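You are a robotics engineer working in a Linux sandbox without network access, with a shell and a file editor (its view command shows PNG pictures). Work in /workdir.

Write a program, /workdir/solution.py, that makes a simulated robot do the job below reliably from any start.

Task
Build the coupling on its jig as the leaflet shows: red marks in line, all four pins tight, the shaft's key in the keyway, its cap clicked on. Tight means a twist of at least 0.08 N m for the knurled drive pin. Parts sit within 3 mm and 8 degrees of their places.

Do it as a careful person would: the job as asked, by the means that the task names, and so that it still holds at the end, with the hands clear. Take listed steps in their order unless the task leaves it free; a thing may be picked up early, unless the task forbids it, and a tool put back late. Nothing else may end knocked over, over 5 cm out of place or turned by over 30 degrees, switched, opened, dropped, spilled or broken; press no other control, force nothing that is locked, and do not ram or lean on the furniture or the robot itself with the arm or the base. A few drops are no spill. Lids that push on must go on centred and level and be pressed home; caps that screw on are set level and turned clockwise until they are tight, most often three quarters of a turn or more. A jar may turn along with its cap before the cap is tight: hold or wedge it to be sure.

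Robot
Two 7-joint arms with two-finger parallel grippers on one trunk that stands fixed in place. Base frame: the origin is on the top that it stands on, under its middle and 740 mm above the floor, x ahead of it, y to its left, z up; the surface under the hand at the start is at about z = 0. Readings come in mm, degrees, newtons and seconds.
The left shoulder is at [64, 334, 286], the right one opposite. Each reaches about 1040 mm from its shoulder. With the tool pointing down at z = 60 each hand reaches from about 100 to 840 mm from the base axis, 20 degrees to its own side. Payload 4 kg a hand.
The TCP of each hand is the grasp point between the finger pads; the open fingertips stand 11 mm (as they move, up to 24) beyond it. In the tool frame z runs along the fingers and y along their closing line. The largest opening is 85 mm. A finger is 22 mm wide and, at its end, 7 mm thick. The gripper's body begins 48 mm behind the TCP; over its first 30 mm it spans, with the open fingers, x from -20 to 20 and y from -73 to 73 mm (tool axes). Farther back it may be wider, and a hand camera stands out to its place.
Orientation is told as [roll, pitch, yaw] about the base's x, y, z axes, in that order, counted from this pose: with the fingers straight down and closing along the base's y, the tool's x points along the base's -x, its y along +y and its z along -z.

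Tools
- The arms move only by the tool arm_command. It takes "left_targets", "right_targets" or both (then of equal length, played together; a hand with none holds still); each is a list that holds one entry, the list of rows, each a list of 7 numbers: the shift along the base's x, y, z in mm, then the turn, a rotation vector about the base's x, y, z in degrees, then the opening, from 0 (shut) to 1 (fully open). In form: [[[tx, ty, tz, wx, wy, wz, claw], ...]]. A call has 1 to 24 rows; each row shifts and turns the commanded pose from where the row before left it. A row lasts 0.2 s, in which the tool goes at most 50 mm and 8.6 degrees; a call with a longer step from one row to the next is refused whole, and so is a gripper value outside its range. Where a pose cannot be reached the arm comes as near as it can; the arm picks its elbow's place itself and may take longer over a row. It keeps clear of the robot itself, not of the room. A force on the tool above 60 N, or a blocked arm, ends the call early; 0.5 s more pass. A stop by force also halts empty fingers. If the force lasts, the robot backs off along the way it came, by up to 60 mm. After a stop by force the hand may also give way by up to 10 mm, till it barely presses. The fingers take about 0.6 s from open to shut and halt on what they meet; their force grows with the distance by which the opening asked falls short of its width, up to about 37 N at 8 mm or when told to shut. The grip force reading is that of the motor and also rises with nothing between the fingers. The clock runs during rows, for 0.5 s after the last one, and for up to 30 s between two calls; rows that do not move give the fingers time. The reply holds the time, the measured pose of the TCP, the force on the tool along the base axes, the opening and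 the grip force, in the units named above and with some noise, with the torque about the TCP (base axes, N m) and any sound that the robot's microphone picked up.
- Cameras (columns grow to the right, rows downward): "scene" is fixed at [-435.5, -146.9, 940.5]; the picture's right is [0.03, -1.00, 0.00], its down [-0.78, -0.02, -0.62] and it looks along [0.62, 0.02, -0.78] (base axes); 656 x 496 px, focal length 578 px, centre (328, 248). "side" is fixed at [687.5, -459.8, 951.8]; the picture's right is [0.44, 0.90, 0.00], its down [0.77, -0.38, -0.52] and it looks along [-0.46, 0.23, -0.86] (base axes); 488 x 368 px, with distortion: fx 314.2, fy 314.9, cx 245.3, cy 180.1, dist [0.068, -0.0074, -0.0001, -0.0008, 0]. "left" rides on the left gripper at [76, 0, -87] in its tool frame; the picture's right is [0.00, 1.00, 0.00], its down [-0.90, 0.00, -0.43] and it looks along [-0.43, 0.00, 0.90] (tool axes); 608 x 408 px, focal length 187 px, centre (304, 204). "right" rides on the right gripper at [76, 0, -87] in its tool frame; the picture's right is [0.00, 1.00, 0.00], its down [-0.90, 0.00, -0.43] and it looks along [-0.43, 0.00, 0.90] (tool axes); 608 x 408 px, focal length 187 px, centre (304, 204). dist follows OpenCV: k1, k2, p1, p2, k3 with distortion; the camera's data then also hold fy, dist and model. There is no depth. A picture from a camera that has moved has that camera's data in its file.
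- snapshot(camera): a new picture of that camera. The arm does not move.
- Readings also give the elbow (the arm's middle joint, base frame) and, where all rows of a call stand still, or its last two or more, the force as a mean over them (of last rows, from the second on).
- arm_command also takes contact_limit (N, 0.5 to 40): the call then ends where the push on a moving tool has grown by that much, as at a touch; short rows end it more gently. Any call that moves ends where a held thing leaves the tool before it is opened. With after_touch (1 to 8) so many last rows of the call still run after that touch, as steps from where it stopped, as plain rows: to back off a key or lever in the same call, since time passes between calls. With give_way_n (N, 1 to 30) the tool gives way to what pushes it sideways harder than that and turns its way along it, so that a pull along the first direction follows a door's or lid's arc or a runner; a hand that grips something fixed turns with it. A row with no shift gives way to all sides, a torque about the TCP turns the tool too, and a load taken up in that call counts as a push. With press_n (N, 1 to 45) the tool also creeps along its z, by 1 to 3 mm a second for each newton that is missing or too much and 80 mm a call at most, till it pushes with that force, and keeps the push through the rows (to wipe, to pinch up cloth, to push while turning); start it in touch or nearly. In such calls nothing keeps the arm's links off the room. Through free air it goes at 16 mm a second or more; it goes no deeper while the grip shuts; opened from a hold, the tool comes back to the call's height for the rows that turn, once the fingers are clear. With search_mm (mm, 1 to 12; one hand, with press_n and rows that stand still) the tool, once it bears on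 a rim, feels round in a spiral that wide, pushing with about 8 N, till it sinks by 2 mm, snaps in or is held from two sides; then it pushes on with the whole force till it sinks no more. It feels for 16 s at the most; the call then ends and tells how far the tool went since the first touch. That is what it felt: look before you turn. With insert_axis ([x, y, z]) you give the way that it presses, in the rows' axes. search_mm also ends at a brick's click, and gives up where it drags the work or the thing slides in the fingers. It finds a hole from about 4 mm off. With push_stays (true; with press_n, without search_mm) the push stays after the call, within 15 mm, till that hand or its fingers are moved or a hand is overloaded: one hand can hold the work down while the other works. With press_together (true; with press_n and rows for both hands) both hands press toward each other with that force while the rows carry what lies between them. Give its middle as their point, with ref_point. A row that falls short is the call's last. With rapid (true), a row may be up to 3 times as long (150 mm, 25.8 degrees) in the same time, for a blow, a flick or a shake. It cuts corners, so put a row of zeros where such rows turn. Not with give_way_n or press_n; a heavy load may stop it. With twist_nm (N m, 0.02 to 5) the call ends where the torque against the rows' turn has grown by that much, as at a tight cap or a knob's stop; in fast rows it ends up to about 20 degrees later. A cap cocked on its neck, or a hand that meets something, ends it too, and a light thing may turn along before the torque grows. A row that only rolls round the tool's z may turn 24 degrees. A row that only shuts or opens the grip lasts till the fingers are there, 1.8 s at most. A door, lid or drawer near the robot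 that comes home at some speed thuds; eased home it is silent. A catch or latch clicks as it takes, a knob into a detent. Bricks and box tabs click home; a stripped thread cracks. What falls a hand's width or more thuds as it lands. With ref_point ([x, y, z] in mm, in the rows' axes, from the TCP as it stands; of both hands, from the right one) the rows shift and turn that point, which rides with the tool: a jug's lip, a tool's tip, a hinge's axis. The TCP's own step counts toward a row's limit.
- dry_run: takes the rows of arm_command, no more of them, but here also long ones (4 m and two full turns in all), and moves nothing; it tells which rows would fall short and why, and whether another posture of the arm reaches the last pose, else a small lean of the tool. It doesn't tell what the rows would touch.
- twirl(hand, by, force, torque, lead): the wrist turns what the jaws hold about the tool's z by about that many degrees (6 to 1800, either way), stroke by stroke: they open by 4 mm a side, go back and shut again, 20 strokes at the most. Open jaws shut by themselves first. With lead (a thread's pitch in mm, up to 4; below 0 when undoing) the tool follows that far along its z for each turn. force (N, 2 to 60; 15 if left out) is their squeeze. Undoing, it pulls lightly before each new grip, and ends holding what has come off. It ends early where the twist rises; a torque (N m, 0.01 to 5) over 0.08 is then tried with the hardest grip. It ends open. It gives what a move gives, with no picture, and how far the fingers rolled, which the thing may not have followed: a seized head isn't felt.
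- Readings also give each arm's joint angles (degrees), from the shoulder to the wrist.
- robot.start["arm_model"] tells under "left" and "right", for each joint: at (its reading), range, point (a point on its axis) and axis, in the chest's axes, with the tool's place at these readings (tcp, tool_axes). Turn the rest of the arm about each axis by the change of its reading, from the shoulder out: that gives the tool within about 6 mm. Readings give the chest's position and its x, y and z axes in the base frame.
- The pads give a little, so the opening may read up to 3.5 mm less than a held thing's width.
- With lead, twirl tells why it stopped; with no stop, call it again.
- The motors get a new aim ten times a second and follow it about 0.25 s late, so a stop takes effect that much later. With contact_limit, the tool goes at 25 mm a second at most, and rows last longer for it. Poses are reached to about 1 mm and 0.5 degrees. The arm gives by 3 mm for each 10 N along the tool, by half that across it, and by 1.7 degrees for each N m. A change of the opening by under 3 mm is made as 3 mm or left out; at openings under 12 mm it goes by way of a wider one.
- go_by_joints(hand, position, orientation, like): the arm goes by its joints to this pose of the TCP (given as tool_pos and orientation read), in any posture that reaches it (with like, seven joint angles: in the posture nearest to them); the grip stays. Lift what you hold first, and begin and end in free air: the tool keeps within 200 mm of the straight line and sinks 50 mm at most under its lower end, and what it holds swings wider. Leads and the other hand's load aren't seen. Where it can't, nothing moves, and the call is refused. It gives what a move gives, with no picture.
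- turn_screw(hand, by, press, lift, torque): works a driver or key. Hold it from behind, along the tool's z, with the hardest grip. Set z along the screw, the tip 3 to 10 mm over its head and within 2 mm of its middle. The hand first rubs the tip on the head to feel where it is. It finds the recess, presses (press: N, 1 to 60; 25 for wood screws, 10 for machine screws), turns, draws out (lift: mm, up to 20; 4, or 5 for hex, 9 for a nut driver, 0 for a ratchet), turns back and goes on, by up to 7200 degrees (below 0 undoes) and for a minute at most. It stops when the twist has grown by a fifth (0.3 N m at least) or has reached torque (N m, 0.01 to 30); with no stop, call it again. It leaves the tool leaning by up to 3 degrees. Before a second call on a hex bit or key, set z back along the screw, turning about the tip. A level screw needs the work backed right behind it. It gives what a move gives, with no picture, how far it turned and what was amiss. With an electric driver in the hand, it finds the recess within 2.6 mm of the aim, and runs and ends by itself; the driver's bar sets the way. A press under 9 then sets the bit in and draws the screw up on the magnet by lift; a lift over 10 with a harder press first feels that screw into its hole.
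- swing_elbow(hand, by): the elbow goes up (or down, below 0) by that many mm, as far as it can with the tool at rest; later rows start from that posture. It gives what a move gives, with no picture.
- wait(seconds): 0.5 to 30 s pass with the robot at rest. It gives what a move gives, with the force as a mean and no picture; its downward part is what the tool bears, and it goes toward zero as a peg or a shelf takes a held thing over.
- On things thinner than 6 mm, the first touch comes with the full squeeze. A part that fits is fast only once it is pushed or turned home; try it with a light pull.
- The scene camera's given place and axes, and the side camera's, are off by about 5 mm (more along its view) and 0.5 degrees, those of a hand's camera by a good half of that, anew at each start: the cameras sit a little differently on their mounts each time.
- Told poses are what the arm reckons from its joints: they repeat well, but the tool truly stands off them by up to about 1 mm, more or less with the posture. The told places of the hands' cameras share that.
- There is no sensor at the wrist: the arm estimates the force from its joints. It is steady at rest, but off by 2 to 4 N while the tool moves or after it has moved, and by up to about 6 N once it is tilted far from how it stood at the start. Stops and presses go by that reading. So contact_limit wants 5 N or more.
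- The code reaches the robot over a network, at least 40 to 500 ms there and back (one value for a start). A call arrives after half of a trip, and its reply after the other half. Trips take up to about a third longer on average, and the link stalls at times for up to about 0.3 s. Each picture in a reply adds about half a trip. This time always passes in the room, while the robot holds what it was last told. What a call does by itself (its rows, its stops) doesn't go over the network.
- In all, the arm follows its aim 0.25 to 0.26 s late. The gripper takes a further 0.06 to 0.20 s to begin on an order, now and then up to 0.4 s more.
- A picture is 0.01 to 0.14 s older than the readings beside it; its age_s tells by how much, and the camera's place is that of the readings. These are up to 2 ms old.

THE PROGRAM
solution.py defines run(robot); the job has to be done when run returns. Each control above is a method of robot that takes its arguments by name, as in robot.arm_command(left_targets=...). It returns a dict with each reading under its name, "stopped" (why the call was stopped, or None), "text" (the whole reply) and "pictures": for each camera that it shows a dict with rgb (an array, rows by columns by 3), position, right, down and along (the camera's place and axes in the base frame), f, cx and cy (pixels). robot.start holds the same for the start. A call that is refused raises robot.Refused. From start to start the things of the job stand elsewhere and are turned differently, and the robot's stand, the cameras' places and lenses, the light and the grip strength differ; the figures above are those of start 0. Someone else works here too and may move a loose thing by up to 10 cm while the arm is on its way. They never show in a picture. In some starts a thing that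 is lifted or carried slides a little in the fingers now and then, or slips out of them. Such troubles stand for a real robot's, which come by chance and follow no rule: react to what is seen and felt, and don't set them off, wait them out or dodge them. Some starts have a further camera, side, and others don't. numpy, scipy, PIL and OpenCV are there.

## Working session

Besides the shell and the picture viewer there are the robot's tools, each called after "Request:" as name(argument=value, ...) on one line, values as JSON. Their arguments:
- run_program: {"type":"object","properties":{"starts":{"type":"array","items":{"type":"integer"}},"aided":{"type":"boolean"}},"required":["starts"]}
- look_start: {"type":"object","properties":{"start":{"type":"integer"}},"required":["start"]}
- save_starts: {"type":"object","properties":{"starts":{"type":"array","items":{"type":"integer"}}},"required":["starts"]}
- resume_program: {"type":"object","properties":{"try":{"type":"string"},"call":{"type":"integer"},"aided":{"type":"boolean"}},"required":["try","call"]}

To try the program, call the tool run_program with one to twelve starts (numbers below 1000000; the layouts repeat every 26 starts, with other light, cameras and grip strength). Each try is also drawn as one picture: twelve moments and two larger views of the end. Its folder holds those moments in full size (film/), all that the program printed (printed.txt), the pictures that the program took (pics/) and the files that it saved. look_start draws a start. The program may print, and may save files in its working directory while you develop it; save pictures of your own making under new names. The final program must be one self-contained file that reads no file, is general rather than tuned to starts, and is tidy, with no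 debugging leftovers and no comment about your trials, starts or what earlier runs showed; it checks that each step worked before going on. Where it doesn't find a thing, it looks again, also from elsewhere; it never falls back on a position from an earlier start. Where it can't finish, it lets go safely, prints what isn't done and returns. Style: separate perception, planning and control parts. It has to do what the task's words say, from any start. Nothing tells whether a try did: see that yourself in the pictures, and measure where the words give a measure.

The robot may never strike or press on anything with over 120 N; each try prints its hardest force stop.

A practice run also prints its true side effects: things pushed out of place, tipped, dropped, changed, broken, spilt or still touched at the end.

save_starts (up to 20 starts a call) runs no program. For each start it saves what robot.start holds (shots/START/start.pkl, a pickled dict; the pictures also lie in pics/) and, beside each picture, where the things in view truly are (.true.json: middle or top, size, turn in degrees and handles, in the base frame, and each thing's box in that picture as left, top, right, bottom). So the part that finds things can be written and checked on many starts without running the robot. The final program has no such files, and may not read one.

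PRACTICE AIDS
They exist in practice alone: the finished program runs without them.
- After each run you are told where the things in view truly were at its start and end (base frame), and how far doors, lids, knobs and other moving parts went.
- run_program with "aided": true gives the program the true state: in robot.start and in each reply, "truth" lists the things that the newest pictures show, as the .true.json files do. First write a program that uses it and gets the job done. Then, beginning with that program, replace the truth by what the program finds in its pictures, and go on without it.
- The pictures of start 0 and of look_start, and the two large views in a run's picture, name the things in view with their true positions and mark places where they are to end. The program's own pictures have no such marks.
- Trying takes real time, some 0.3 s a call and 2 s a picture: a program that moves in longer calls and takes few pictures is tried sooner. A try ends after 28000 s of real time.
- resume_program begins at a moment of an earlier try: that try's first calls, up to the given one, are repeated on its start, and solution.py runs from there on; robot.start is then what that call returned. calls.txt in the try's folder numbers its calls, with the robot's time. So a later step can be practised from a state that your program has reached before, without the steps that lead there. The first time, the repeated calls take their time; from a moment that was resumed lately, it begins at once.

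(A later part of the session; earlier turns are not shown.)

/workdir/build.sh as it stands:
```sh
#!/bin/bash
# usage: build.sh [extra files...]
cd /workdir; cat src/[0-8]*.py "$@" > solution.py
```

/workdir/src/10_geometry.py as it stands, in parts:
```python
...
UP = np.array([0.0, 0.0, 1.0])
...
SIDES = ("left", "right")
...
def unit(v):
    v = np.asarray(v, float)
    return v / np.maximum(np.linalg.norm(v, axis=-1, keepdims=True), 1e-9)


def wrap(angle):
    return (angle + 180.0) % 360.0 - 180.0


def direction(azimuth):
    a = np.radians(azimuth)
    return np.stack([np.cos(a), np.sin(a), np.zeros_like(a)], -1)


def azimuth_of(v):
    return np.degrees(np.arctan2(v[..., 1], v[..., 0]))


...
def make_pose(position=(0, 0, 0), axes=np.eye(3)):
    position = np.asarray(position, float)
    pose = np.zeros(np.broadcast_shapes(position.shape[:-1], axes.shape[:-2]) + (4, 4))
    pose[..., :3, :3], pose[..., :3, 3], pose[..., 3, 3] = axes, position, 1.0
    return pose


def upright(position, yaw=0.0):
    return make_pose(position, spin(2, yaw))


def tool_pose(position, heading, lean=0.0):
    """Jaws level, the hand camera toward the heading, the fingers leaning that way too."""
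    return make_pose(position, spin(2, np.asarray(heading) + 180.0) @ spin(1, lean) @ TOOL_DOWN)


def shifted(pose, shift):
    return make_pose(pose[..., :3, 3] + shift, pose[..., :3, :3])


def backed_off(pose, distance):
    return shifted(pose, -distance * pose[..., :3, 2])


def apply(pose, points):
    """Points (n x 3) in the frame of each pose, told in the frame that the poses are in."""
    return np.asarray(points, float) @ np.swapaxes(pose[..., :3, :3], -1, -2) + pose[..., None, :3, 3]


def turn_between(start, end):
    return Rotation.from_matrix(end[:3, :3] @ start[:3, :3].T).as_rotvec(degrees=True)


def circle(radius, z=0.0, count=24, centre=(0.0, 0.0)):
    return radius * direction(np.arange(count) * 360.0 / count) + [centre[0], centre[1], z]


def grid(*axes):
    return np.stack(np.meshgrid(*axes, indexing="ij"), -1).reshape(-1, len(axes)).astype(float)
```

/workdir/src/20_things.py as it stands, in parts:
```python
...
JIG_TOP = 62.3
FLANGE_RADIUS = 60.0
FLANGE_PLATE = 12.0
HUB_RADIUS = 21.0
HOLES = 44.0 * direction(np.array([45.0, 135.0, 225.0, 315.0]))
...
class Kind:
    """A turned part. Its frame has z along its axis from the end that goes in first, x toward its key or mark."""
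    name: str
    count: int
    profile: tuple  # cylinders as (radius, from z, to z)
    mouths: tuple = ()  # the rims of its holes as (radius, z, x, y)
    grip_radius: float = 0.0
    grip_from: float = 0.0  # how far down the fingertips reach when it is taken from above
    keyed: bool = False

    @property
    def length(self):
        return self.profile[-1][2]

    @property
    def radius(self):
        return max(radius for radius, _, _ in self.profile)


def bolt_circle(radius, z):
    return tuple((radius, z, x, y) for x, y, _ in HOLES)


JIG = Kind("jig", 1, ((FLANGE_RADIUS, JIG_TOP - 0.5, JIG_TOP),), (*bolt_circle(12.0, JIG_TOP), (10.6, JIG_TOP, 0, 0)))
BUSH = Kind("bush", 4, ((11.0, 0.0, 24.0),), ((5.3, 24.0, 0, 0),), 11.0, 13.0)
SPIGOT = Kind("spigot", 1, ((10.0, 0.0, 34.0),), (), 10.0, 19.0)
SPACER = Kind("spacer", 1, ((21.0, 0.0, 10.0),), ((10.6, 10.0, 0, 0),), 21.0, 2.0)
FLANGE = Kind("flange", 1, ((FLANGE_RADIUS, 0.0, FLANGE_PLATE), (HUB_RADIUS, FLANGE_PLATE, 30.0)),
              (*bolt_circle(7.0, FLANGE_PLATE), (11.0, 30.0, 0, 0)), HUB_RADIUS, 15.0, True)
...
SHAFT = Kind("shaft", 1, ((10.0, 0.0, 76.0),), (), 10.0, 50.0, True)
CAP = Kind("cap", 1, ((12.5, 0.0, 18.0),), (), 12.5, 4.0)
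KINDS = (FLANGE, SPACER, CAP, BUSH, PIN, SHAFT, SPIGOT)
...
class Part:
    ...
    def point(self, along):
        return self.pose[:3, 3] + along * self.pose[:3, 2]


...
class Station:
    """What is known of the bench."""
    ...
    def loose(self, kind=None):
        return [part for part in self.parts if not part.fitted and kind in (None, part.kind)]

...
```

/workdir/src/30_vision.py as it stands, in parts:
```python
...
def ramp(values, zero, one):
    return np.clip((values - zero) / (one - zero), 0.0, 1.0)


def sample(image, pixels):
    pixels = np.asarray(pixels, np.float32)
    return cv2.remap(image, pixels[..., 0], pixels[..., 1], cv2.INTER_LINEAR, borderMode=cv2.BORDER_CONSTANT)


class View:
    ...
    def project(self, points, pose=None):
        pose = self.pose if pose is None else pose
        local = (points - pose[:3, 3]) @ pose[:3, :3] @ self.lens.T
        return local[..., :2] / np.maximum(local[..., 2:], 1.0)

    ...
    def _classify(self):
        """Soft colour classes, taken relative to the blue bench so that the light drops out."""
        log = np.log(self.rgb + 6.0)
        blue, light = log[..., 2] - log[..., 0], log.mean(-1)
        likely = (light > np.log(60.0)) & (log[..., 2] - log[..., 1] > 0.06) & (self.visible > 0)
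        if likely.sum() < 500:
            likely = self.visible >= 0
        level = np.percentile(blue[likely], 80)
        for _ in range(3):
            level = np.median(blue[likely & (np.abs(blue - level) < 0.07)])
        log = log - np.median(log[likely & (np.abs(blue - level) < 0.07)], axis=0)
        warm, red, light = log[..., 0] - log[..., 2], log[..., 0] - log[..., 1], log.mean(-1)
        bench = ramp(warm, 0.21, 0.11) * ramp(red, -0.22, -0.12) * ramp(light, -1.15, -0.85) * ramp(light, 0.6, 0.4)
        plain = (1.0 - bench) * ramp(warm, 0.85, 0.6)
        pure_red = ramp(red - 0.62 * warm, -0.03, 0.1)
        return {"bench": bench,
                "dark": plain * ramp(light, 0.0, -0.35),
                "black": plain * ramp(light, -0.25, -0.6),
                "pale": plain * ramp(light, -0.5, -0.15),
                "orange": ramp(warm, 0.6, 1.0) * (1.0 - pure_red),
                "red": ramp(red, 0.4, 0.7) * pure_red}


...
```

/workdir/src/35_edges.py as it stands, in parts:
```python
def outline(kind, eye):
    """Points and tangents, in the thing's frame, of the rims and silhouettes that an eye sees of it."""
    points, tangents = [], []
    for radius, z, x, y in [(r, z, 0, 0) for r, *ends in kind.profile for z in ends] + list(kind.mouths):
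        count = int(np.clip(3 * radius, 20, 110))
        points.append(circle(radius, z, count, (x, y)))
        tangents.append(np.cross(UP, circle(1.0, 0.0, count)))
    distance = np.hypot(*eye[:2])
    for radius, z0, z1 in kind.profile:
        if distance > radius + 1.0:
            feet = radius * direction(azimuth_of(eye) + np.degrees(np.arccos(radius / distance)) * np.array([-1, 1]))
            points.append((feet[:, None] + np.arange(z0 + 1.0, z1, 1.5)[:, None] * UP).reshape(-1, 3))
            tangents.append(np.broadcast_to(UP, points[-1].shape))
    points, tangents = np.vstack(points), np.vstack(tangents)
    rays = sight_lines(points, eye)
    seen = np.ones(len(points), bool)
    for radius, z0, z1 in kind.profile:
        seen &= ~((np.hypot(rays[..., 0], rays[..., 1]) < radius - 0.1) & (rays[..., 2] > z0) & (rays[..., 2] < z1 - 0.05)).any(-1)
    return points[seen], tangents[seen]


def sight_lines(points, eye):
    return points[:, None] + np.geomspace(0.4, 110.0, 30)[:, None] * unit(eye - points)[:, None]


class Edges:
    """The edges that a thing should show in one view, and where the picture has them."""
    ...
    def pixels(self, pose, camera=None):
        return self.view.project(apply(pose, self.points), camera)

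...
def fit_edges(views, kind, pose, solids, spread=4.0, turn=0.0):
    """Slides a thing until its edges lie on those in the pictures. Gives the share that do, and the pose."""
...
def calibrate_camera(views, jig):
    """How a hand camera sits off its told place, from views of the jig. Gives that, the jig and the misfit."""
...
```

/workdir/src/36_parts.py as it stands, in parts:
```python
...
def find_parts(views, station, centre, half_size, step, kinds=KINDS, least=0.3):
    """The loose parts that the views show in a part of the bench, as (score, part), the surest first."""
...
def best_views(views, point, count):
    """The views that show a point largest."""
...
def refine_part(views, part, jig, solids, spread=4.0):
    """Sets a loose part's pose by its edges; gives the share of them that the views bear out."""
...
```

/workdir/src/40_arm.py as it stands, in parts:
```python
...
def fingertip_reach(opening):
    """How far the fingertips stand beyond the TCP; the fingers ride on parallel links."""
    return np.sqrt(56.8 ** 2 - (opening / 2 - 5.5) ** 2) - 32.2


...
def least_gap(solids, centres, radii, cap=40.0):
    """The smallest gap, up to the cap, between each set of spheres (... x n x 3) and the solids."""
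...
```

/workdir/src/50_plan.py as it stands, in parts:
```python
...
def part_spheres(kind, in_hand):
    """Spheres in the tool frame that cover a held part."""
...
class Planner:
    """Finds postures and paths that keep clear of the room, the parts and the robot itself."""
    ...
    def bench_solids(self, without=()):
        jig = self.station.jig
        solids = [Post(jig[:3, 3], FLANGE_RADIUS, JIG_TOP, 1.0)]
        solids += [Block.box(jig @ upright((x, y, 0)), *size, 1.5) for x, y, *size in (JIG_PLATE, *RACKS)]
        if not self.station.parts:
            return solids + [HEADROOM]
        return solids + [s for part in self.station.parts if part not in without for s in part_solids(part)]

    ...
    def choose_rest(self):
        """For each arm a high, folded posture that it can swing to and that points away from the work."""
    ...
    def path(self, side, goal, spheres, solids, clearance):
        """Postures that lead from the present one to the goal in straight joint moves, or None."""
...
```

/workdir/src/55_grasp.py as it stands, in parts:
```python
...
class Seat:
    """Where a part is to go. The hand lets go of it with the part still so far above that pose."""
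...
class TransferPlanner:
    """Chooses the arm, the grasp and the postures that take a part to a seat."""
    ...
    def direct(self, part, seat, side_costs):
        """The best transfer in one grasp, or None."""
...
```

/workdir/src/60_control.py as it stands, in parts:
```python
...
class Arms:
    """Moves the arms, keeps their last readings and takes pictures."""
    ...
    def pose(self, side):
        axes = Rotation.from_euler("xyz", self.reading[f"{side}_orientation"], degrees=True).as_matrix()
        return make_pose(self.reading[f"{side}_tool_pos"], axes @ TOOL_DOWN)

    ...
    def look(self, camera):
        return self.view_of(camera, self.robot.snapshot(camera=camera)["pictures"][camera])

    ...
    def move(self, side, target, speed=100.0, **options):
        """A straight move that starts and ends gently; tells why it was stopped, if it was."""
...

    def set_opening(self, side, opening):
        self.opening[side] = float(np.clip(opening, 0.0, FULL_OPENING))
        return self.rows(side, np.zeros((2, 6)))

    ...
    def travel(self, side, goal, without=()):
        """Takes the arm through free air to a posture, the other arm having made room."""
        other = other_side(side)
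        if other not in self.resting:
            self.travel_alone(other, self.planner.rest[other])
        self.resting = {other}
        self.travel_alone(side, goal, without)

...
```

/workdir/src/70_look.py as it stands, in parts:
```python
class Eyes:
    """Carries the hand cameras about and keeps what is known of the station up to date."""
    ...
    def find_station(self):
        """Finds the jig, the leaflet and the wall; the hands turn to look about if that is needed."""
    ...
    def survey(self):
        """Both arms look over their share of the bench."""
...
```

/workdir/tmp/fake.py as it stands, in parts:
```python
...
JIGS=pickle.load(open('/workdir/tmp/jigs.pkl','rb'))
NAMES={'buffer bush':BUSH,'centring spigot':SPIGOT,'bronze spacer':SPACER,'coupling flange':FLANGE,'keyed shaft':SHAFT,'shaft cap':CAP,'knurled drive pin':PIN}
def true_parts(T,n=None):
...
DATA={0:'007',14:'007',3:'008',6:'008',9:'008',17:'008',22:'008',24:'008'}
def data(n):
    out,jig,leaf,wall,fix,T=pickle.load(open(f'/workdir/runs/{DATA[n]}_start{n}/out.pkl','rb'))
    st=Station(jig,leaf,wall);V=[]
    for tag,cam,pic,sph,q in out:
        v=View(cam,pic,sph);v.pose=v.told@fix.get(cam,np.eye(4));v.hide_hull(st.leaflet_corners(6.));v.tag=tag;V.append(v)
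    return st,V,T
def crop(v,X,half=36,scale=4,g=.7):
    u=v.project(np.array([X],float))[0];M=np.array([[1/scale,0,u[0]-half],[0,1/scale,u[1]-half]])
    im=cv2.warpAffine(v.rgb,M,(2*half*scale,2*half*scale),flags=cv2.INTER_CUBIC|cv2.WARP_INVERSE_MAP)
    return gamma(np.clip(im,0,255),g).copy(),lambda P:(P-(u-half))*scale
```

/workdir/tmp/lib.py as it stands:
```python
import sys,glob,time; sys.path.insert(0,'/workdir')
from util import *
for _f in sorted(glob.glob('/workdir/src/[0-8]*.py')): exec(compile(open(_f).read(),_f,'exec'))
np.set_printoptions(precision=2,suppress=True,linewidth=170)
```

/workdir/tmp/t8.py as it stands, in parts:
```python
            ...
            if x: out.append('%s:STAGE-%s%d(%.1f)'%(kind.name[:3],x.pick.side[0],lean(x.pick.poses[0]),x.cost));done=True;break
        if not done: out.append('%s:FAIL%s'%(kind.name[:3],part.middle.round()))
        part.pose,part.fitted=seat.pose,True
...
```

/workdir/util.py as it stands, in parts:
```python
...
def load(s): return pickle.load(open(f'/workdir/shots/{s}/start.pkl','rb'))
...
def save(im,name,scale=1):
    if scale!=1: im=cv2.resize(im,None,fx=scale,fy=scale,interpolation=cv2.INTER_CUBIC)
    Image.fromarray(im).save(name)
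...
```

```bash
cd /workdir; python3 - <<'E'
exec(open('/workdir/tmp/fake.py').read())
for n,(J,L) in JIGS.items():
    y=azimuth_of(J[:3,0]);p=J[:2,3]
    if abs(wrap(y-180))<10: J=upright((round(p[0]/50)*50,round((p[1]-30)/50)*50+30,0),180.)
    else: J=upright((min((261.7,332.4),key=lambda a:abs(a-p[0])),min((-190.9,-261.6),key=lambda a:abs(a-p[1])),0),-135.)
    JIGS[n]=(J,L)
pickle.dump(JIGS,open('tmp/jigs.pkl','wb'))
E
cat >> tmp/t8.py <<'E'
E
sed -i "s/out.append('%s:FAIL%s'%(kind.name\[:3\],part.middle.round()))/out.append('%s:FAIL%s%s h%d'%(kind.name[:3],part.middle[:2].round(),apply(np.linalg.inv(st.jig),[part.middle])[0,:2].round(),wrap(azimuth_of(part.pose[:3,2])-azimuth_of(st.jig[:3,0]))))/" tmp/t8.py
(python3 tmp/t8.py 0 1 2 3 4 5 6 7 8 9 10 11 12 > tmp/o1.txt & python3 tmp/t8.py 13 14 15 16 17 18 20 21 22 23 24 25 > tmp/o2.txt; wait); cat tmp/o1.txt tmp/o2.txt | sed 's/bus:[lr][-0-9/]*([0-9.]*) //g'
```

```text
0 26s spi:l0/0(0.9) spa:l0/0(2.4) fla:r0/0(1.4) pin:r45/-45(2.1) pin:r45/-45(2.1) pin:r45/-45(2.7) pin:FAIL[ 190. -140.][ 15. -87.] h-135 sha:l0/0(0.5) cap:l0/0(1.9)
1 30s spi:STAGE-r38(4.7) spa:r0/0(2.3) fla:l12/12(1.7) pin:l45/-45(2.0) pin:r45/-45(2.3) pin:FAIL[ -44. -114.][244. 194.] h-180 pin:FAIL[293.  90.][-93. -10.] h15 sha:r0/0(0.3) cap:r0/0(1.4)
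2 28s spi:STAGE-r-24(2.9) spa:r0/0(2.3) fla:r12/12(1.8) pin:l-18/72(5.1) pin:l45/-45(2.4) pin:r45/-45(2.1) pin:FAIL[116. 147.][ 84. -17.] h-109 sha:r0/0(0.4) cap:r0/0(1.4)
3 32s spi:l-12/-12(2.4) spa:l0/0(2.3) fla:r0/0(1.0) pin:r45/-45(2.1) pin:r-18/72(5.1) pin:STAGE-l0(4.1) pin:FAIL[ 416. -356.][  8. 126.] h-40 sha:l0/0(0.3) cap:l-12/-12(2.1)
4 34s bus:STAGE-r50(5.6) spi:l0/0(0.9) spa:l0/0(3.0) fla:r0/0(1.3) pin:r-18/72(4.4) pin:r35/-55(2.0) pin:STAGE-r22(4.1) pin:FAIL[ 345. -277.][-95.  57.] h20 sha:l0/0(1.0) cap:l0/0(1.5)
5 24s spi:l0/0(0.9) spa:l0/0(2.4) fla:l0/0(0.6) pin:r-18/72(3.1) pin:r35/-55(2.9) pin:l35/-55(2.3) pin:FAIL[ 406. -464.][ 91. 195.] h69 sha:l0/0(0.7) cap:l-12/-12(2.7)
6 29s spi:STAGE-r-24(2.9) spa:r0/0(2.2) fla:l-12/-12(2.1) pin:r35/-55(3.3) pin:r45/-45(1.7) pin:STAGE-r22(3.9) pin:STAGE-r0(3.7) sha:r12/12(1.5) cap:l0/0(2.7)
7 38s spi:FAIL[  4. -77.][ 246. -143.] h-180 spa:l0/0(2.3) fla:l0/0(0.4) pin:r45/-45(2.8) pin:FAIL[ 169. -277.][81. 57.] h-104 pin:FAIL[ 400. -462.][-150.  242.] h165 pin:FAIL[145. -35.][ 105. -185.] h-125 sha:l0/0(0.4) cap:l0/0(1.8)
8 20s spi:l-12/-12(3.3) spa:l0/0(2.3) fla:r0/0(1.4) pin:r22/-68(4.0) pin:r45/-45(2.5) pin:r22/-68(3.4) pin:STAGE-r22(4.3) sha:l0/0(1.7) cap:l0/0(1.4)
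9 23s spi:l0/0(0.8) spa:STAGE-l-24(3.9) fla:r0/0(0.7) pin:r35/-55(2.8) pin:r45/-45(2.5) pin:r45/-58(3.0) pin:FAIL[ 469. -409.][  8. 201.] h-55 sha:STAGE-l50(4.9) cap:l0/0(1.3)
10 26s spi:l0/0(0.9) spa:l12/12(2.9) fla:r0/0(1.5) pin:r35/-55(2.3) pin:r35/-55(3.1) pin:STAGE-l0(4.1) pin:FAIL[ 319. -374.][ 89. 170.] h-100 sha:l0/0(0.5) cap:l-12/-12(2.9)
11 25s spi:r0/0(0.7) spa:r12/12(3.0) fla:l-12/-12(2.9) pin:l22/-68(3.9) pin:l-18/72(3.9) pin:l35/-55(2.1) pin:FAIL[ 49. 159.][151.  71.] h-135 sha:STAGE-r-24(2.7) cap:r12/12(2.6)
12 20s spi:l0/0(0.9) spa:l0/0(2.3) fla:r0/0(0.9) pin:r45/-45(1.7) pin:r45/-45(1.8) pin:r-18/72(2.6) pin:l45/-45(1.6) sha:l0/0(0.8) cap:l0/0(1.4)
13 27s spi:l0/0(0.8) spa:l0/0(2.3) fla:r0/0(1.2) pin:r35/-55(1.7) pin:r-18/72(4.8) pin:r22/-68(3.0) pin:STAGE-r22(4.5) sha:l0/0(0.9) cap:l0/0(1.4)
14 26s spi:r12/12(1.6) spa:r0/0(2.3) fla:l12/12(2.4) pin:l22/-68(5.1) pin:l22/-68(2.7) pin:STAGE-r0(3.6) pin:STAGE-l0(4.0) sha:r-12/-12(2.7) cap:r0/0(1.4)
15 35s bus:STAGE-r50(5.8) spi:l0/0(1.3) spa:l0/0(2.3) fla:l0/0(1.5) pin:STAGE-l0(7.2) pin:STAGE-r45(5.5) pin:STAGE-l0(4.2) pin:FAIL[ 241. -276.][-41. 106.] h-14 sha:r0/0(1.4) cap:l12/12(4.3)
16 22s spi:l0/0(1.1) spa:l0/0(2.3) fla:l0/0(0.9) pin:r-18/72(3.1) pin:r35/-55(3.2) pin:r45/-45(2.4) pin:FAIL[ 426. -297.][-41.  91.] h170 sha:l0/0(0.7) cap:l0/0(1.7)
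17 46s spi:r0/0(1.7) spa:r0/0(2.6) fla:l0/0(1.1) pin:l45/-45(1.9) pin:STAGE-l0(4.0) pin:STAGE-l22(4.2) pin:FAIL[122. 142.][ 78. -12.] h-45 sha:r0/0(0.7) cap:STAGE-r25(3.9)
18 23s spi:STAGE-r50(5.7) spa:l0/0(2.7) fla:l0/0(0.3) pin:r45/-45(2.5) pin:r45/-45(2.7) pin:r22/-68(2.8) pin:FAIL[ 302. -347.][82. 39.] h-100 sha:l0/0(0.2) cap:l0/0(1.3)
20 39s spi:r0/0(1.1) spa:r0/0(2.8) fla:l-12/-12(2.5) pin:l45/-45(1.6) pin:FAIL[135.  31.][115.  49.] h165 pin:FAIL[ 143. -189.][107. 269.] h130 pin:FAIL[ 232. -224.][ 18. 304.] h35 sha:STAGE-l50(5.3) cap:r0/0(1.7)
21 26s spi:l0/0(1.6) spa:STAGE-l-24(4.2) fla:r-12/-12(2.0) pin:r35/-55(1.8) pin:r45/-45(2.8) pin:STAGE-r22(4.3) pin:FAIL[ 262. -376.][81. 81.] h-90 sha:l0/0(0.6) cap:l0/0(1.6)
22 19s spi:STAGE-l-24(3.3) spa:l12/12(3.7) fla:l-12/-12(2.9) pin:l45/-56(2.9) pin:r22/-68(3.0) pin:STAGE-r22(4.1) pin:STAGE-r0(4.2) sha:STAGE-r50(5.4) cap:r0/0(1.3)
23 24s spi:l-12/-12(2.1) spa:l0/0(2.5) fla:r0/0(1.0) pin:r45/-45(1.5) pin:r45/-57(2.9) pin:r22/-68(2.3) pin:FAIL[ 333. -132.][-92. -91.] h0 sha:l0/0(0.7) cap:l-12/-12(2.7)
24 30s bus:STAGE-l50(5.3) spi:r0/0(0.8) spa:l12/12(3.9) fla:l0/0(1.5) pin:l35/-55(1.9) pin:l45/-45(1.8) pin:FAIL[273. 271.][-23. -91.] h-45 pin:FAIL[215. 268.][ 35. -88.] h-54 sha:r0/0(0.7) cap:r-12/-12(2.4)
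25 22s spi:l0/0(1.0) spa:l12/12(2.9) fla:r12/12(3.2) pin:r45/-45(1.6) pin:l35/-55(3.9) pin:r45/-45(2.3) pin:FAIL[ 463. -423.][ 22. 206.] h-100 sha:l-12/-12(1.6) cap:l0/0(1.4)
```

```bash
cd /workdir; python3 - <<'E'
p='src/30_vision.py';s=open(p).read()
s=s.replace('''        return {"bench": bench,
''','''        return {"bench": bench,
                "shade": ramp(light, 0.0, -1.0),
''')
open(p,'w').write(s)
E
cat >> src/36_parts.py <<'E'


def find_key(views, shaft, solids):
    """Which way the shaft's black key points. Gives how plainly it shows, and the shaft's pose turned to it."""
    heights = np.arange(5.0, 24.0, 3.0)
    key = np.vstack([grid([12.6], [-2.0, 0.0, 2.0], heights), grid([11.0], [-2.4, 2.4], heights)])
    beside = np.vstack([10.3 * direction(a) + z * UP for a in (-42.0, -32.0, 32.0, 42.0) for z in heights])
    turns = np.arange(0.0, 360.0, 1.0)
    poses = shaft @ upright((0, 0, 0), turns)
    total, weight = np.zeros(len(turns)), np.zeros(len(turns))
    for view in views:
        eye = view.pose[:3, 3]
        toward = apply(np.linalg.inv(poses), [eye])[:, 0]
        facing = ramp(unit(toward[:, :2])[:, 0], -0.1, 0.7) * np.hypot(*unit(toward[0])[:2])
        inside, outside = (sample(view.colours["shade"], view.project(apply(poses, p))).mean(-1) for p in (key, beside))
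        middle = apply(poses, [(12.0, 0.0, 14.0)])
        facing *= sample(view.visible, view.project(middle))[:, 0]
        facing *= least_gap(solids, sight_lines(middle[:, 0], eye)[:, 16:], np.zeros(14)) > 0
        total, weight = total + facing * (inside - outside), weight + facing
    score = total / (weight + 0.15)
    best = np.argmax(score)
    near = np.arange(best - 20, best + 21)
    crest = np.maximum(score[near % 360] - 0.6 * score[best], 0.0) + 1e-9
    return score[best], shaft @ upright((0, 0, 0), np.average(near, weights=crest))
E
cat > tmp/t10.py <<'E'
exec(open('/workdir/tmp/fake.py').read())
rows=[]
for n in DATA:
    st,V,T=data(n);p=[q for q in true_parts(T) if q.kind is SHAFT][0];ty=azimuth_of(p.pose[:3,0])
    for side in SIDES:
        fix,jig,q=calibrate_camera([v for v in V if v.tag=='survey' and v.name==side][:7],st.jig)
        for v in V:
            if v.name==side: v.pose=v.told@fix
    C=[v for v in V if isinstance(v.tag,dict) and v.tag['name']=='keyed shaft']
    refine_part(C,p,st.jig,[]);out=[];row=[]
    for W in [C]+[[v] for v in C]+[best_views([v for v in V if v.tag=='survey'],p.middle,8)]:
        q=Part(SHAFT,p.pose)
        if len(W)==1: refine_part(W,q,st.jig,[],2)
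        s,P=find_key(W,q.pose,[]);out.append('%.2f/%.1f'%(s,wrap(azimuth_of(P[:3,0])-ty)))
        if len(W)==1:
            out[-1]+='@%d'%wrap(azimuth_of(W[0].pose[:3,3]-p.middle)-ty)
            im,f=crop(W[0],p.point(22),24,4)
            for u in f(np.vstack([Edges(W[0],SHAFT,q.pose,[]).pixels(q.pose),W[0].project(apply(q.pose,grid([13],[-3,3],[2,26])))])): cv2.circle(im,tuple(np.round(u*16).astype(int)),12,(255,0,0),-1,cv2.LINE_AA,4)
            row.append(im)
    rows.append(np.hstack(row));print(n,*out)
save(np.hstack([np.vstack(rows[:4]),np.vstack(rows[4:])]),'tmp/a.png')
E
python3 tmp/t10.py
```

```text
0 0.43/-0.7 0.29/-0.4@35 0.08/134.5@140 0.35/-6.7@-82 0.38/-1.1
14 0.45/-1.1 0.13/3.9@70 0.45/-1.2@19 0.11/171.5@141 0.09/-138.9
3 0.32/-6.5 0.04/-130.3@168 0.23/-10.2@-84 0.19/-1.7@47 0.36/3.1
6 0.08/-102.9 0.05/-107.5@-133 0.10/24.6@103 0.30/-5.0@-24 0.40/-4.5
9 0.44/1.9 0.17/-8.4@-63 0.49/-0.1@25 0.23/-2.5@-18 0.38/11.6
17 0.28/-1.8 0.19/0.2@-46 0.20/2.3@71 0.14/-95.5@-167 0.33/-1.8
22 0.14/27.4 0.14/6.4@66 0.12/-114.3@-171 0.23/34.5@113 0.12/-118.6
24 0.34/-0.3 0.13/-19.8@-98 0.30/2.0@20 0.09/79.7@139 0.12/124.0
```

View /workdir/tmp/a.png

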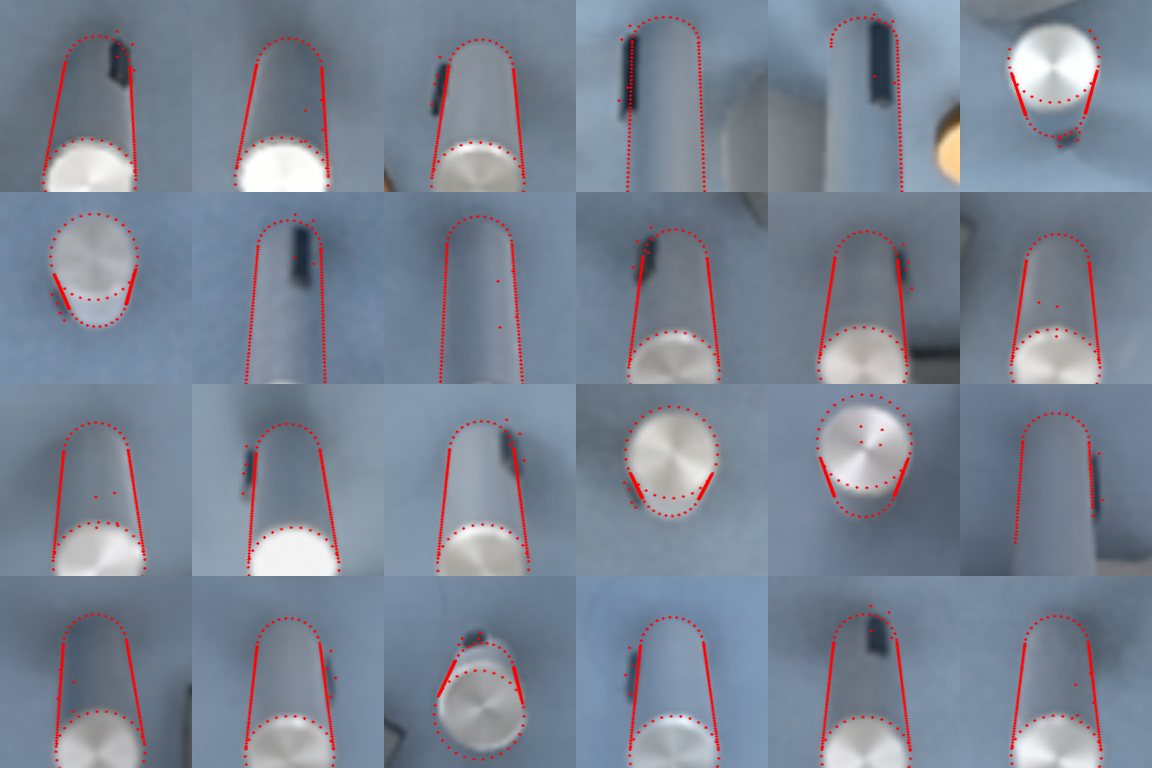

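```bash
cd /workdir; cat >> tmp/fake.py <<'E'
def data2(n):
    st,V,T=data(n)
    import os
    f=f'/workdir/tmp/fix{n}.pkl'
    if not os.path.exists(f): pickle.dump({side:calibrate_camera([v for v in V if v.tag=='survey' and v.name==side][:7],st.jig)[0] for side in SIDES},open(f,'wb'))
    F=pickle.load(open(f,'rb'))
    for v in V: v.pose=v.told@F.get(v.name,np.eye(4))
    return st,V,T
E
cat > tmp/t11.py <<'E'
exec(open('/workdir/tmp/fake.py').read())
from dataclasses import replace
D={n:data2(n) for n in DATA}
def ring(v,c,r,z):
    # free circle fit at height z
    x=np.array([c[0],c[1],r]);a=np.arange(0,360,6.)
    for reach in (2.2,1.5,1.2):
        s=np.arange(-reach,reach,.1);P=np.array([x[0],x[1],z])+(x[2]+s)[:,None,None]*direction(a)
        g=lambda d:cv2.remap(v.rgb,*np.moveaxis(np.float32(v.project(P+d*direction(a))),-1,0),cv2.INTER_CUBIC)
        C=np.linalg.norm(g(.4)-g(-.4),axis=-1);k=C.argmax(0);Q=P[k,np.arange(len(a))];w=np.clip(C.max(0)/30,0,1)*(k>0)*(k<len(s)-1)
        x=least_squares(lambda x:(np.linalg.norm(Q[:,:2]-x[:2],axis=1)-x[2])*w,x,loss='cauchy',f_scale=.5).x
    return x
for kind,rings in ((BUSH,[(10.5,24),(5.3,24)]),(SPIGOT,[(9.5,34)]),(SHAFT,[(9.5,76)]),(SPACER,[(21,10),(10.6,10)]),(CAP,[(12,18)]),(FLANGE,[(60,12),(21,30),(11,30)])):
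    R=[]
    for n,(st,V,T) in D.items():
        for v in V:
            if isinstance(v.tag,dict) and NAMES[v.tag['name']] is kind:
                p=true_parts([v.tag])[0];refine_part([v],p,st.jig,[]);X=[ring(v,p.middle,r,z) for r,z in rings]
                if v.pose[2,2]<-.8: R.append([[x[2],(x[:2]-p.middle[:2])@unit((v.pose[:3,3]-p.middle)[:2]),np.linalg.norm(x[:2]-p.middle[:2])] for x in X])
    R=np.array(R);print(kind.name,len(R),np.median(R,0).tolist().__repr__()[:0],np.median(R,0).round(2).tolist(),R.std(0).round(2).tolist())
R=[]
for n,(st,V,T) in D.items():
    for side in SIDES:
      for v in [v for v in V if v.tag=='survey' and v.name==side][:2]:
        P=fit_edges([v],JIG,st.jig,[],3,2)[1];R.append([ring(v,P[:3,3],60,JIG_TOP)[2],ring(v,P[:3,3],10.6,JIG_TOP)[2],*[ring(v,c,12,JIG_TOP)[2] for c in apply(P,HOLES)]])
print(np.median(R,0),np.std(R,0))
ims=[]
for n in (0,9):
    st,V,T=D[n]
    ims+=[crop(v,X,80,3,.8)[0] for v,X in [([v for v in V if v.tag=='survey'][k],st.jig[:3,3]+62*UP) for k in(8+4,)]+[(v,v.tag['centre']) for v in V if isinstance(v.tag,dict) and 'flange' in v.tag['name']]]
    v=[v for v in V if v.tag=='survey' and v.name=='left'][2];ims.append(crop(v,st.jig[:3,3]+50*UP,80,3,.8)[0])
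save(np.vstack([np.hstack(ims[:3]),np.hstack(ims[3:])]),'tmp/a.png')
E
python3 tmp/t11.py
```

```text
bush 29  [[10.81, 0.08, 0.17], [5.36, 0.26, 0.28]] [[0.13, 0.07, 0.08], [0.21, 0.15, 0.14]]
spigot 6  [[9.58, 0.25, 0.51]] [[0.25, 0.4, 0.35]]
shaft 19  [[9.64, 0.15, 0.43]] [[0.27, 0.85, 0.65]]
spacer 6  [[20.49, 0.25, 0.36], [10.51, 0.3, 0.35]] [[0.18, 0.09, 0.09], [0.23, 0.17, 0.14]]
cap 6  [[12.42, 0.23, 0.28]] [[0.31, 0.29, 0.16]]
flange 6  [[60.06, 0.15, 0.21], [20.31, -0.1, 0.48], [10.07, 0.08, 0.21]] [[0.11, 0.09, 0.08], [0.22, 0.48, 0.14], [0.13, 0.17, 0.08]]
[59.98 10.38 11.7  11.55 11.41 11.87] [0.07 0.36 0.24 0.45 0.37 0.34]
```

View /workdir/tmp/a.png

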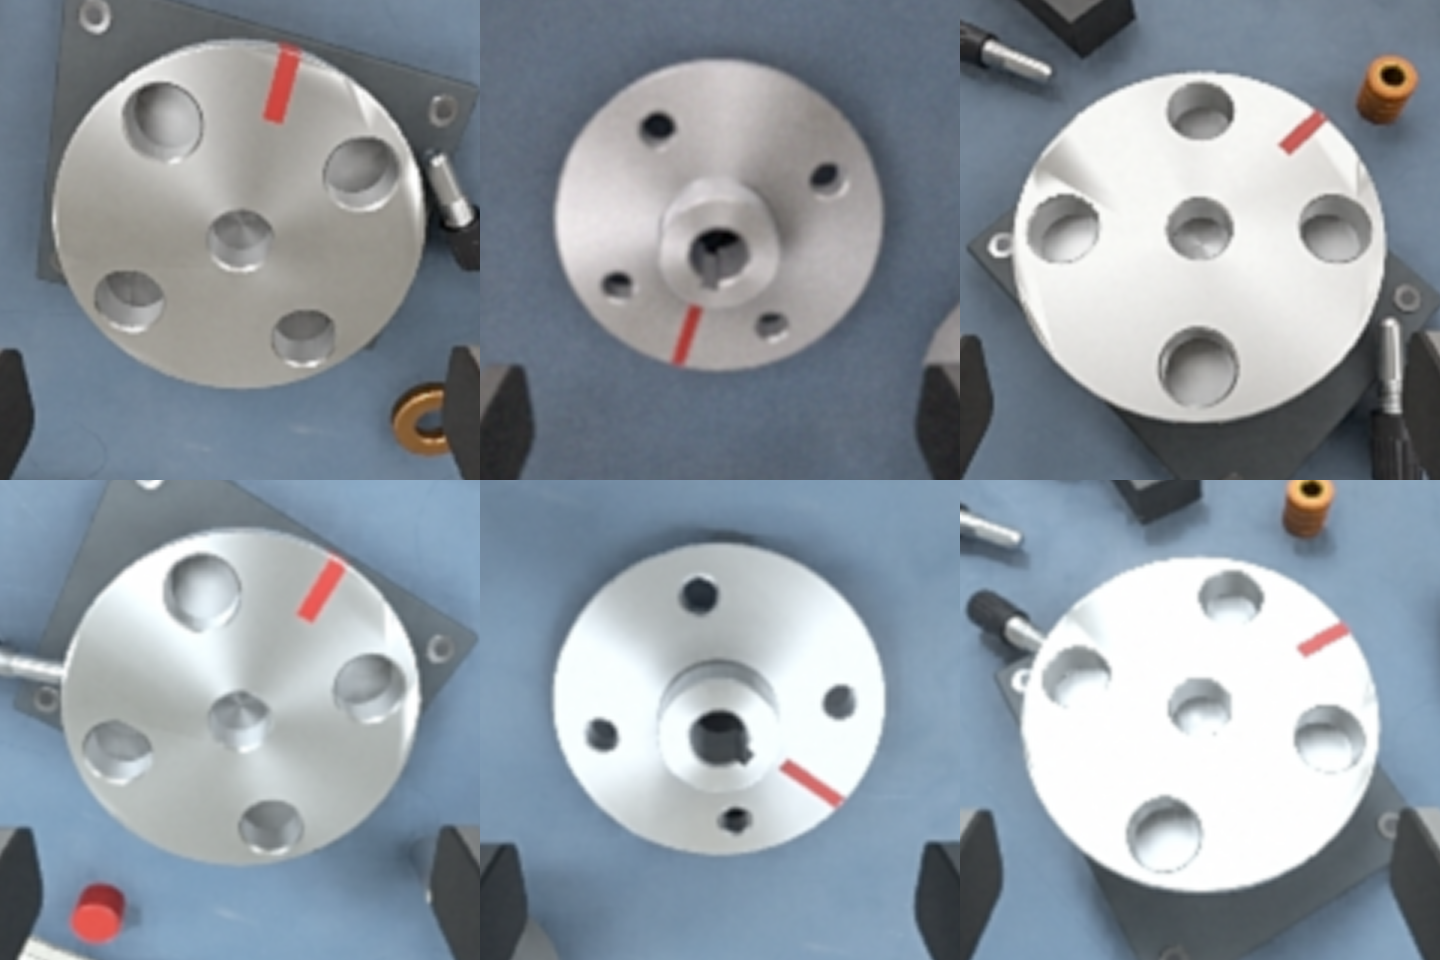

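```bash
cd /workdir; python3 - <<'E'
p='src/20_things.py';s=open(p).read()
a=s.index('JIG = Kind(');b=s.index('KINDS = ')
s=s[:a]+'''JIG = Kind("jig", 1, ((FLANGE_RADIUS, JIG_TOP - 0.5, JIG_TOP),), (*bolt_circle(11.6, JIG_TOP), (10.4, JIG_TOP, 0, 0)))
BUSH = Kind("bush", 4, ((11.0, 0.0, 24.0),), ((5.35, 24.0, 0, 0),), 0.2, 11.0, 14.0)
SPIGOT = Kind("spigot", 1, ((10.0, 0.0, 34.0),), (), 0.4, 10.0, 19.0)
SPACER = Kind("spacer", 1, ((21.0, 0.0, 10.0),), ((10.5, 10.0, 0, 0),), 0.4, 21.0, 2.0)
FLANGE = Kind("flange", 1, ((FLANGE_RADIUS, 0.0, FLANGE_PLATE), (HUB_RADIUS, FLANGE_PLATE, 30.0)),
              (*bolt_circle(6.3, FLANGE_PLATE), (10.1, 30.0, 0, 0)), 0.0, HUB_RADIUS, 15.0, True)
PIN = Kind("pin", 4, ((5.0, 0.0, 24.0), (6.0, 24.0, 36.0), (8.5, 36.0, 60.0)), (), 0.3, 8.5, 46.0)
SHAFT = Kind("shaft", 1, ((10.0, 0.0, 76.0),), (), 0.4, 10.0, 50.0, True)
CAP = Kind("cap", 1, ((12.5, 0.0, 18.0),), (), 0.1, 12.5, 4.0)
'''+s[b:]
s=s.replace("HUB_RADIUS = 21.0","HUB_RADIUS = 20.3")
s=s.replace("    grip_radius: float = 0.0\n","    bevel: float = 0.0  # how much smaller its rims look\n    grip_radius: float = 0.0\n")
open(p,'w').write(s)
p='src/35_edges.py';s=open(p).read()
s=s.replace("[(r, z, 0, 0) for r, *ends in kind.profile for z in ends]","[(r - kind.bevel, z, 0, 0) for r, *ends in kind.profile for z in ends]")
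s=s.replace("< radius - 0.1) & (rays","< radius - kind.bevel - 0.1) & (rays")
open(p,'w').write(s)
p='src/36_parts.py';s=open(p).read()
s=s.replace("grid([12.6], [-2.0, 0.0, 2.0], heights), grid([11.0], [-2.4, 2.4], heights)","grid([12.2], [-1.5, 0.0, 1.5], heights), grid([10.8], [-1.8, 1.8], heights)")
s+='''

def list_parts(views, station, wanted):
    """The likeliest loose parts on the whole bench, as many of each kind as are wanted."""
    rated = []
    for score, part in find_parts(views, station, station.jig[:3, 3], 680, 2.0, [k for k in KINDS if wanted[k]], 0.25):
        share = refine_part(best_views(views, part.middle, 3), part, station.jig, [])
        if share > 0.25 and score * share > 0.1:
            rated.append((score * share, part))
    rated.sort(key=lambda pair: -pair[0])
    return [part for kind in KINDS for part in [p for _, p in rated if p.kind is kind][:wanted[kind]]]
'''
open(p,'w').write(s)
p='src/60_control.py';s=open(p).read()
s=s.replace('''    def set_opening(''','''    def settle(self, side, target):
        """Takes out what is left between the tool and a pose that it has just gone to."""
        for _ in range(3):
            pose = self.pose(side)
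            shift, turn = target[:3, 3] - pose[:3, 3], turn_between(pose, target)
            print('      settle', shift.round(2), turn.round(2))
            if np.linalg.norm(shift) < 0.25 and np.linalg.norm(turn) < 0.25:
                break
            self.rows(side, [np.concatenate([shift, turn]), np.zeros(6), np.zeros(6)])

    def set_opening(''')
open(p,'w').write(s)
E
cat > tmp/dbg.py <<'E'

import pickle, time, traceback
np.set_printoptions(precision=2,suppress=True,linewidth=200)
def show(arms,side,tag=''):
    r=arms.reading;extra=[l for l in r['text'].split('\n') if l and not l.startswith(('left','right','time_s','chest'))]
    print('  ',tag,r['time_s'],r['stopped'],*[r[side+'_'+k] for k in('tool_pos','wrist_force','ft_torque','grip_width','grasp_force')],extra)
E
cat > tmp/exp1.py <<'E'

def run(robot):
    station=Station();planner=Planner(robot.start,station);arms=Arms(robot,planner);eyes=Eyes(arms);tp=TransferPlanner(planner)
    try:
        eyes.find_station();planner.choose_rest()
        views=eyes.survey();station.parts=list_parts(views,station,{k:k.count for k in KINDS})
        print('STATE',repr((station.jig.tolist(),station.leaflet.tolist(),station.wall,{s:arms.camera_fix[s].tolist() for s in SIDES},[(p.kind.name,p.pose.tolist()) for p in station.parts])),file=open('state.txt','w'))
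        z=JIG_TOP;S=lambda p,zz,e,sh=0:Seat(station.jig@upright(np.add(p,(0,0,zz))),e,sh);O=(0,0,0)
        for kind,seat in [(BUSH,S(h,z-12,12)) for h in HOLES]+[(SPIGOT,S(O,z-17,17))]:
            T=[(tp.direct(p,seat,{s:0. for s in SIDES}),p) for p in station.loose(kind)]
            t,part=min([x for x in T if x[0]],key=lambda x:x[0].cost);side=t.pick.side
            print(kind.name,side,part.middle)
            arms.set_opening(side,t.opening);arms.travel(side,t.pick.joints)
            v=arms.look(side);old=part.pose;q=refine_part([v],part,station.jig,planner.bench_solids([part]));d=part.pose[:3,3]-old[:3,3];print('  refined',q,d)
            G=shifted(t.pick.poses[3],d)
            arms.move(side,backed_off(G,30));arms.settle(side,backed_off(G,30));arms.move(side,G,25,contact_limit=8);show(arms,side,'down');arms.settle(side,G)
            arms.set_opening(side,0);show(arms,side,'shut')
            hold=np.linalg.inv(arms.pose(side))@part.pose
            arms.move(side,shifted(G,70*UP));show(arms,side,'lifted');arms.look(side)
            sp=part_spheres(kind,hold);arms.load[side]=sp;station.parts.remove(part)
            arms.travel(side,t.place.joints);show(arms,side,'hover');v=arms.look(side)
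            q,J=fit_edges([v],JIG,station.jig,planner.bench_solids()[1:],3,2.5);print('  jig',q,J[:3,3]-station.jig[:3,3])
            R=t.place.poses[2][:3,:3];foot=(J@np.linalg.inv(station.jig)@seat.pose)[:3,3];P=make_pose(foot-R@hold[:3,3],R)
            arms.move(side,shifted(P,(seat.entry+3)*UP));arms.settle(side,shifted(P,(seat.entry+3)*UP))
            arms.move(side,P,10,contact_limit=8);show(arms,side,'in');print('  foot z',(arms.pose(side)@hold)[2,3]-z,(arms.pose(side)@hold)[:2,3]-foot[:2])
            arms.rows(side,np.zeros((8,6)),press_n=15,insert_axis=[0,0,-1],search_mm=3) if arms.reading['stopped'] else None;show(arms,side,'search');print('  foot z',(arms.pose(side)@hold)[2,3]-z,(arms.pose(side)@hold)[:2,3]-foot[:2])
            arms.set_opening(side,2*kind.grip_radius+9);arms.load[side]=np.zeros((0,4))
            arms.move(side,backed_off(arms.pose(side),50));arms.look(side)
            arms.set_opening(side,0);show(arms,side,'shut')
            Q=make_pose(foot*[1,1,0]+UP*(z+fingertip_reach(0)),tool_pose(O,azimuth_of(R[:,0]))[:3,:3])
            arms.move(side,shifted(Q,30*UP));arms.move(side,shifted(Q,1*UP),10,contact_limit=6);show(arms,side,'touch');print('  top',arms.pose(side)[2,3]-Q[2,3])
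            arms.rows(side,np.zeros((10,6)),press_n=25);show(arms,side,'press');print('  top',arms.pose(side)[2,3]-Q[2,3])
            arms.move(side,shifted(Q,60*UP))
            part.pose,part.fitted=seat.pose,True;station.parts.append(part)
    except Exception: print(traceback.format_exc())
E
./build.sh tmp/dbg.py tmp/exp1.py; python3 -c "import solution"
```

```text
(no output)
```

Request:
run_program(starts=[0], aided=true)

```text
start 0: the program ran to its end; ended at 447 s after 210 calls; force stops 0; side effects: none; picture: runs/009_start0/film.png
truly, at the start (base frame, mm): buffer bush middle [101.0, -235.0, 12.0], turned 129.0 degrees; buffer bush middle [178.0, -277.0, 12.0], turned 96.0 degrees; buffer bush middle [496.0, -204.0, 12.0], turned 83.0 degrees; buffer bush middle [475.0, -379.0, 12.0], turned -118.0 degrees; centring spigot middle [11.0, -179.0, 17.0], turned 35.0 degrees; bronze spacer middle [243.0, -33.0, 5.0], turned -54.0 degrees; coupling flange middle [-4.0, 194.0, 15.0], turned 73.0 degrees; keyed shaft middle [180.0, -47.0, 38.0], turned 50.0 degrees; shaft cap middle [184.0, 48.0, 9.0], turned 22.0 degrees; knurled drive pin middle [438.0, -160.0, 9.0], turned 92.0 degrees; knurled drive pin middle [190.0, -140.0, 15.0], turned 111.0 degrees; knurled drive pin middle [529.0, -483.0, 9.0], turned 51.0 degrees; knurled drive pin middle [360.0, -299.0, 9.0], turned 156.0 degrees; leaflet middle [531.0, -36.0, 133.0], turned -43.0 degrees
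truly, at the end (base frame, mm): buffer bush middle [262.0, -147.0, 58.0], turned 26.0 degrees; buffer bush middle [306.0, -191.0, 58.0], turned 50.0 degrees; buffer bush middle [261.0, -235.0, 58.0], turned 95.0 degrees; buffer bush middle [218.0, -191.0, 58.0], turned 1.0 degrees; centring spigot middle [262.0, -191.0, 63.0], turned 81.0 degrees; bronze spacer middle [243.0, -33.0, 5.0], turned -54.0 degrees; coupling flange middle [-4.0, 194.0, 15.0], turned 73.0 degrees; keyed shaft middle [180.0, -47.0, 38.0], turned 50.0 degrees; shaft cap middle [184.0, 48.0, 9.0], turned 22.0 degrees; knurled drive pin middle [438.0, -160.0, 9.0], turned 92.0 degrees; knurled drive pin middle [190.0, -140.0, 15.0], turned 111.0 degrees; knurled drive pin middle [529.0, -483.0, 9.0], turned 51.0 degrees; knurled drive pin middle [360.0, -299.0, 9.0], turned 156.0 degrees; leaflet middle [531.0, -36.0, 133.0], turned -43.0 degrees
377.4 None [231.1, -187.2, 136.5] [1.8, 1.2, -3.2] [-0.27, 0.18, -0.3] 0.0 26.0 []
   touch 382.6 stopped in row 14 (right hand): the force on the tool changed by as much as was asked; the commanded pose now lies on the row's line, as far along as the tool got [215.4, -192.3, 93.6] [1.2, 1.9, 0.8] [-0.34, 0.06, 0.03] 0.0 26.7 ["stopped in row 14 (right hand): the force on the tool changed by as much as was asked; the commanded pose now lies on the row's line, as far along as the tool got"]
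  top 6.966912343301118
   press 385.4 None [215.7, -192.7, 93.5] [-2.5, -5.1, 28.5] [-0.22, 0.12, 0.12] 0.0 26.7 []
  top 6.866912343301124
spigot left [  11.58 -179.74   17.  ]
  refined 0.7325581395348837 [-0.81  0.09  0.  ]
      settle [-0.63 -0.45 -0.68] [ 0.01 -0.1   0.  ]
      settle [-0.43 -0.35  0.42] [0.05 0.41 0.  ]
      settle [ 0.37 -0.05 -0.28] [ 0.01 -0.1   0.  ]
   down 411.9 None [11.1, -180.0, 43.0] [1.5, -1.3, 0.4] [0.23, 0.16, 0.08] 40.0 0.1 []
      settle [-0.33  0.35  0.42] [ 0.01 -0.1   0.  ]
      settle [-0.33  0.45  0.22] [ 0.01 -0.1   0.  ]
      settle [-0.23 -0.25  0.32] [ 0.01 -0.1   0.  ]
   shut 417.5 None [10.3, -179.3, 44.0] [2.4, -1.8, -1.9] [0.37, 0.32, 0.01] 20.0 37.5 []
   lifted 419.5 None [10.9, -180.5, 113.3] [2.2, -2.0, -2.8] [0.35, 0.34, -0.1] 20.0 36.9 []
   hover 423.7 None [262.1, -191.0, 147.4] [0.1, -1.5, -1.9] [0.11, 0.1, -0.09] 20.0 37.2 []
  jig 0.75 [-0.13  0.07  0.  ]
      settle [ 0.83 -0.31 -0.3 ] [-0.1   0.2  -0.32]
      settle [-0.17 -0.31 -0.3 ] [-0.1   0.2   0.18]
      settle [-0.27  0.79  0.  ] [-0.02 -0.36  0.08]
   in 432.9 None [261.1, -191.5, 90.1] [2.4, -4.3, -1.2] [0.12, 0.31, 0.05] 20.0 37.0 []
  foot z -16.2011049848078 [ 0.09 -0.79]
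   search 432.9 None [261.1, -191.5, 90.1] [2.4, -4.3, -1.2] [0.12, 0.31, 0.05] 20.0 37.0 []
  foot z -16.2011049848078 [ 0.09 -0.79]
   shut 437.8 None [260.5, -191.1, 139.0] [0.8, -1.2, -2.7] [0.4, 0.0, 0.02] 0.0 29.7 []
   touch 442.2 stopped in row 11 (left hand): the force on the tool changed by as much as was asked; the commanded pose now lies on the row's line, as far along as the tool got [261.3, -190.6, 104.2] [1.1, -1.0, -1.5] [0.32, 0.03, -0.05] 0.0 27.0 ["stopped in row 11 (left hand): the force on the tool changed by as much as was asked; the commanded pose now lies on the row's line, as far along as the tool got"]
  top 17.566912343301126
   press 444.9 None [261.8, -191.4, 104.2] [-1.7, 9.0, 26.3] [0.58, 0.13, -0.1] 0.0 26.7 []
  top 17.566912343301126
```

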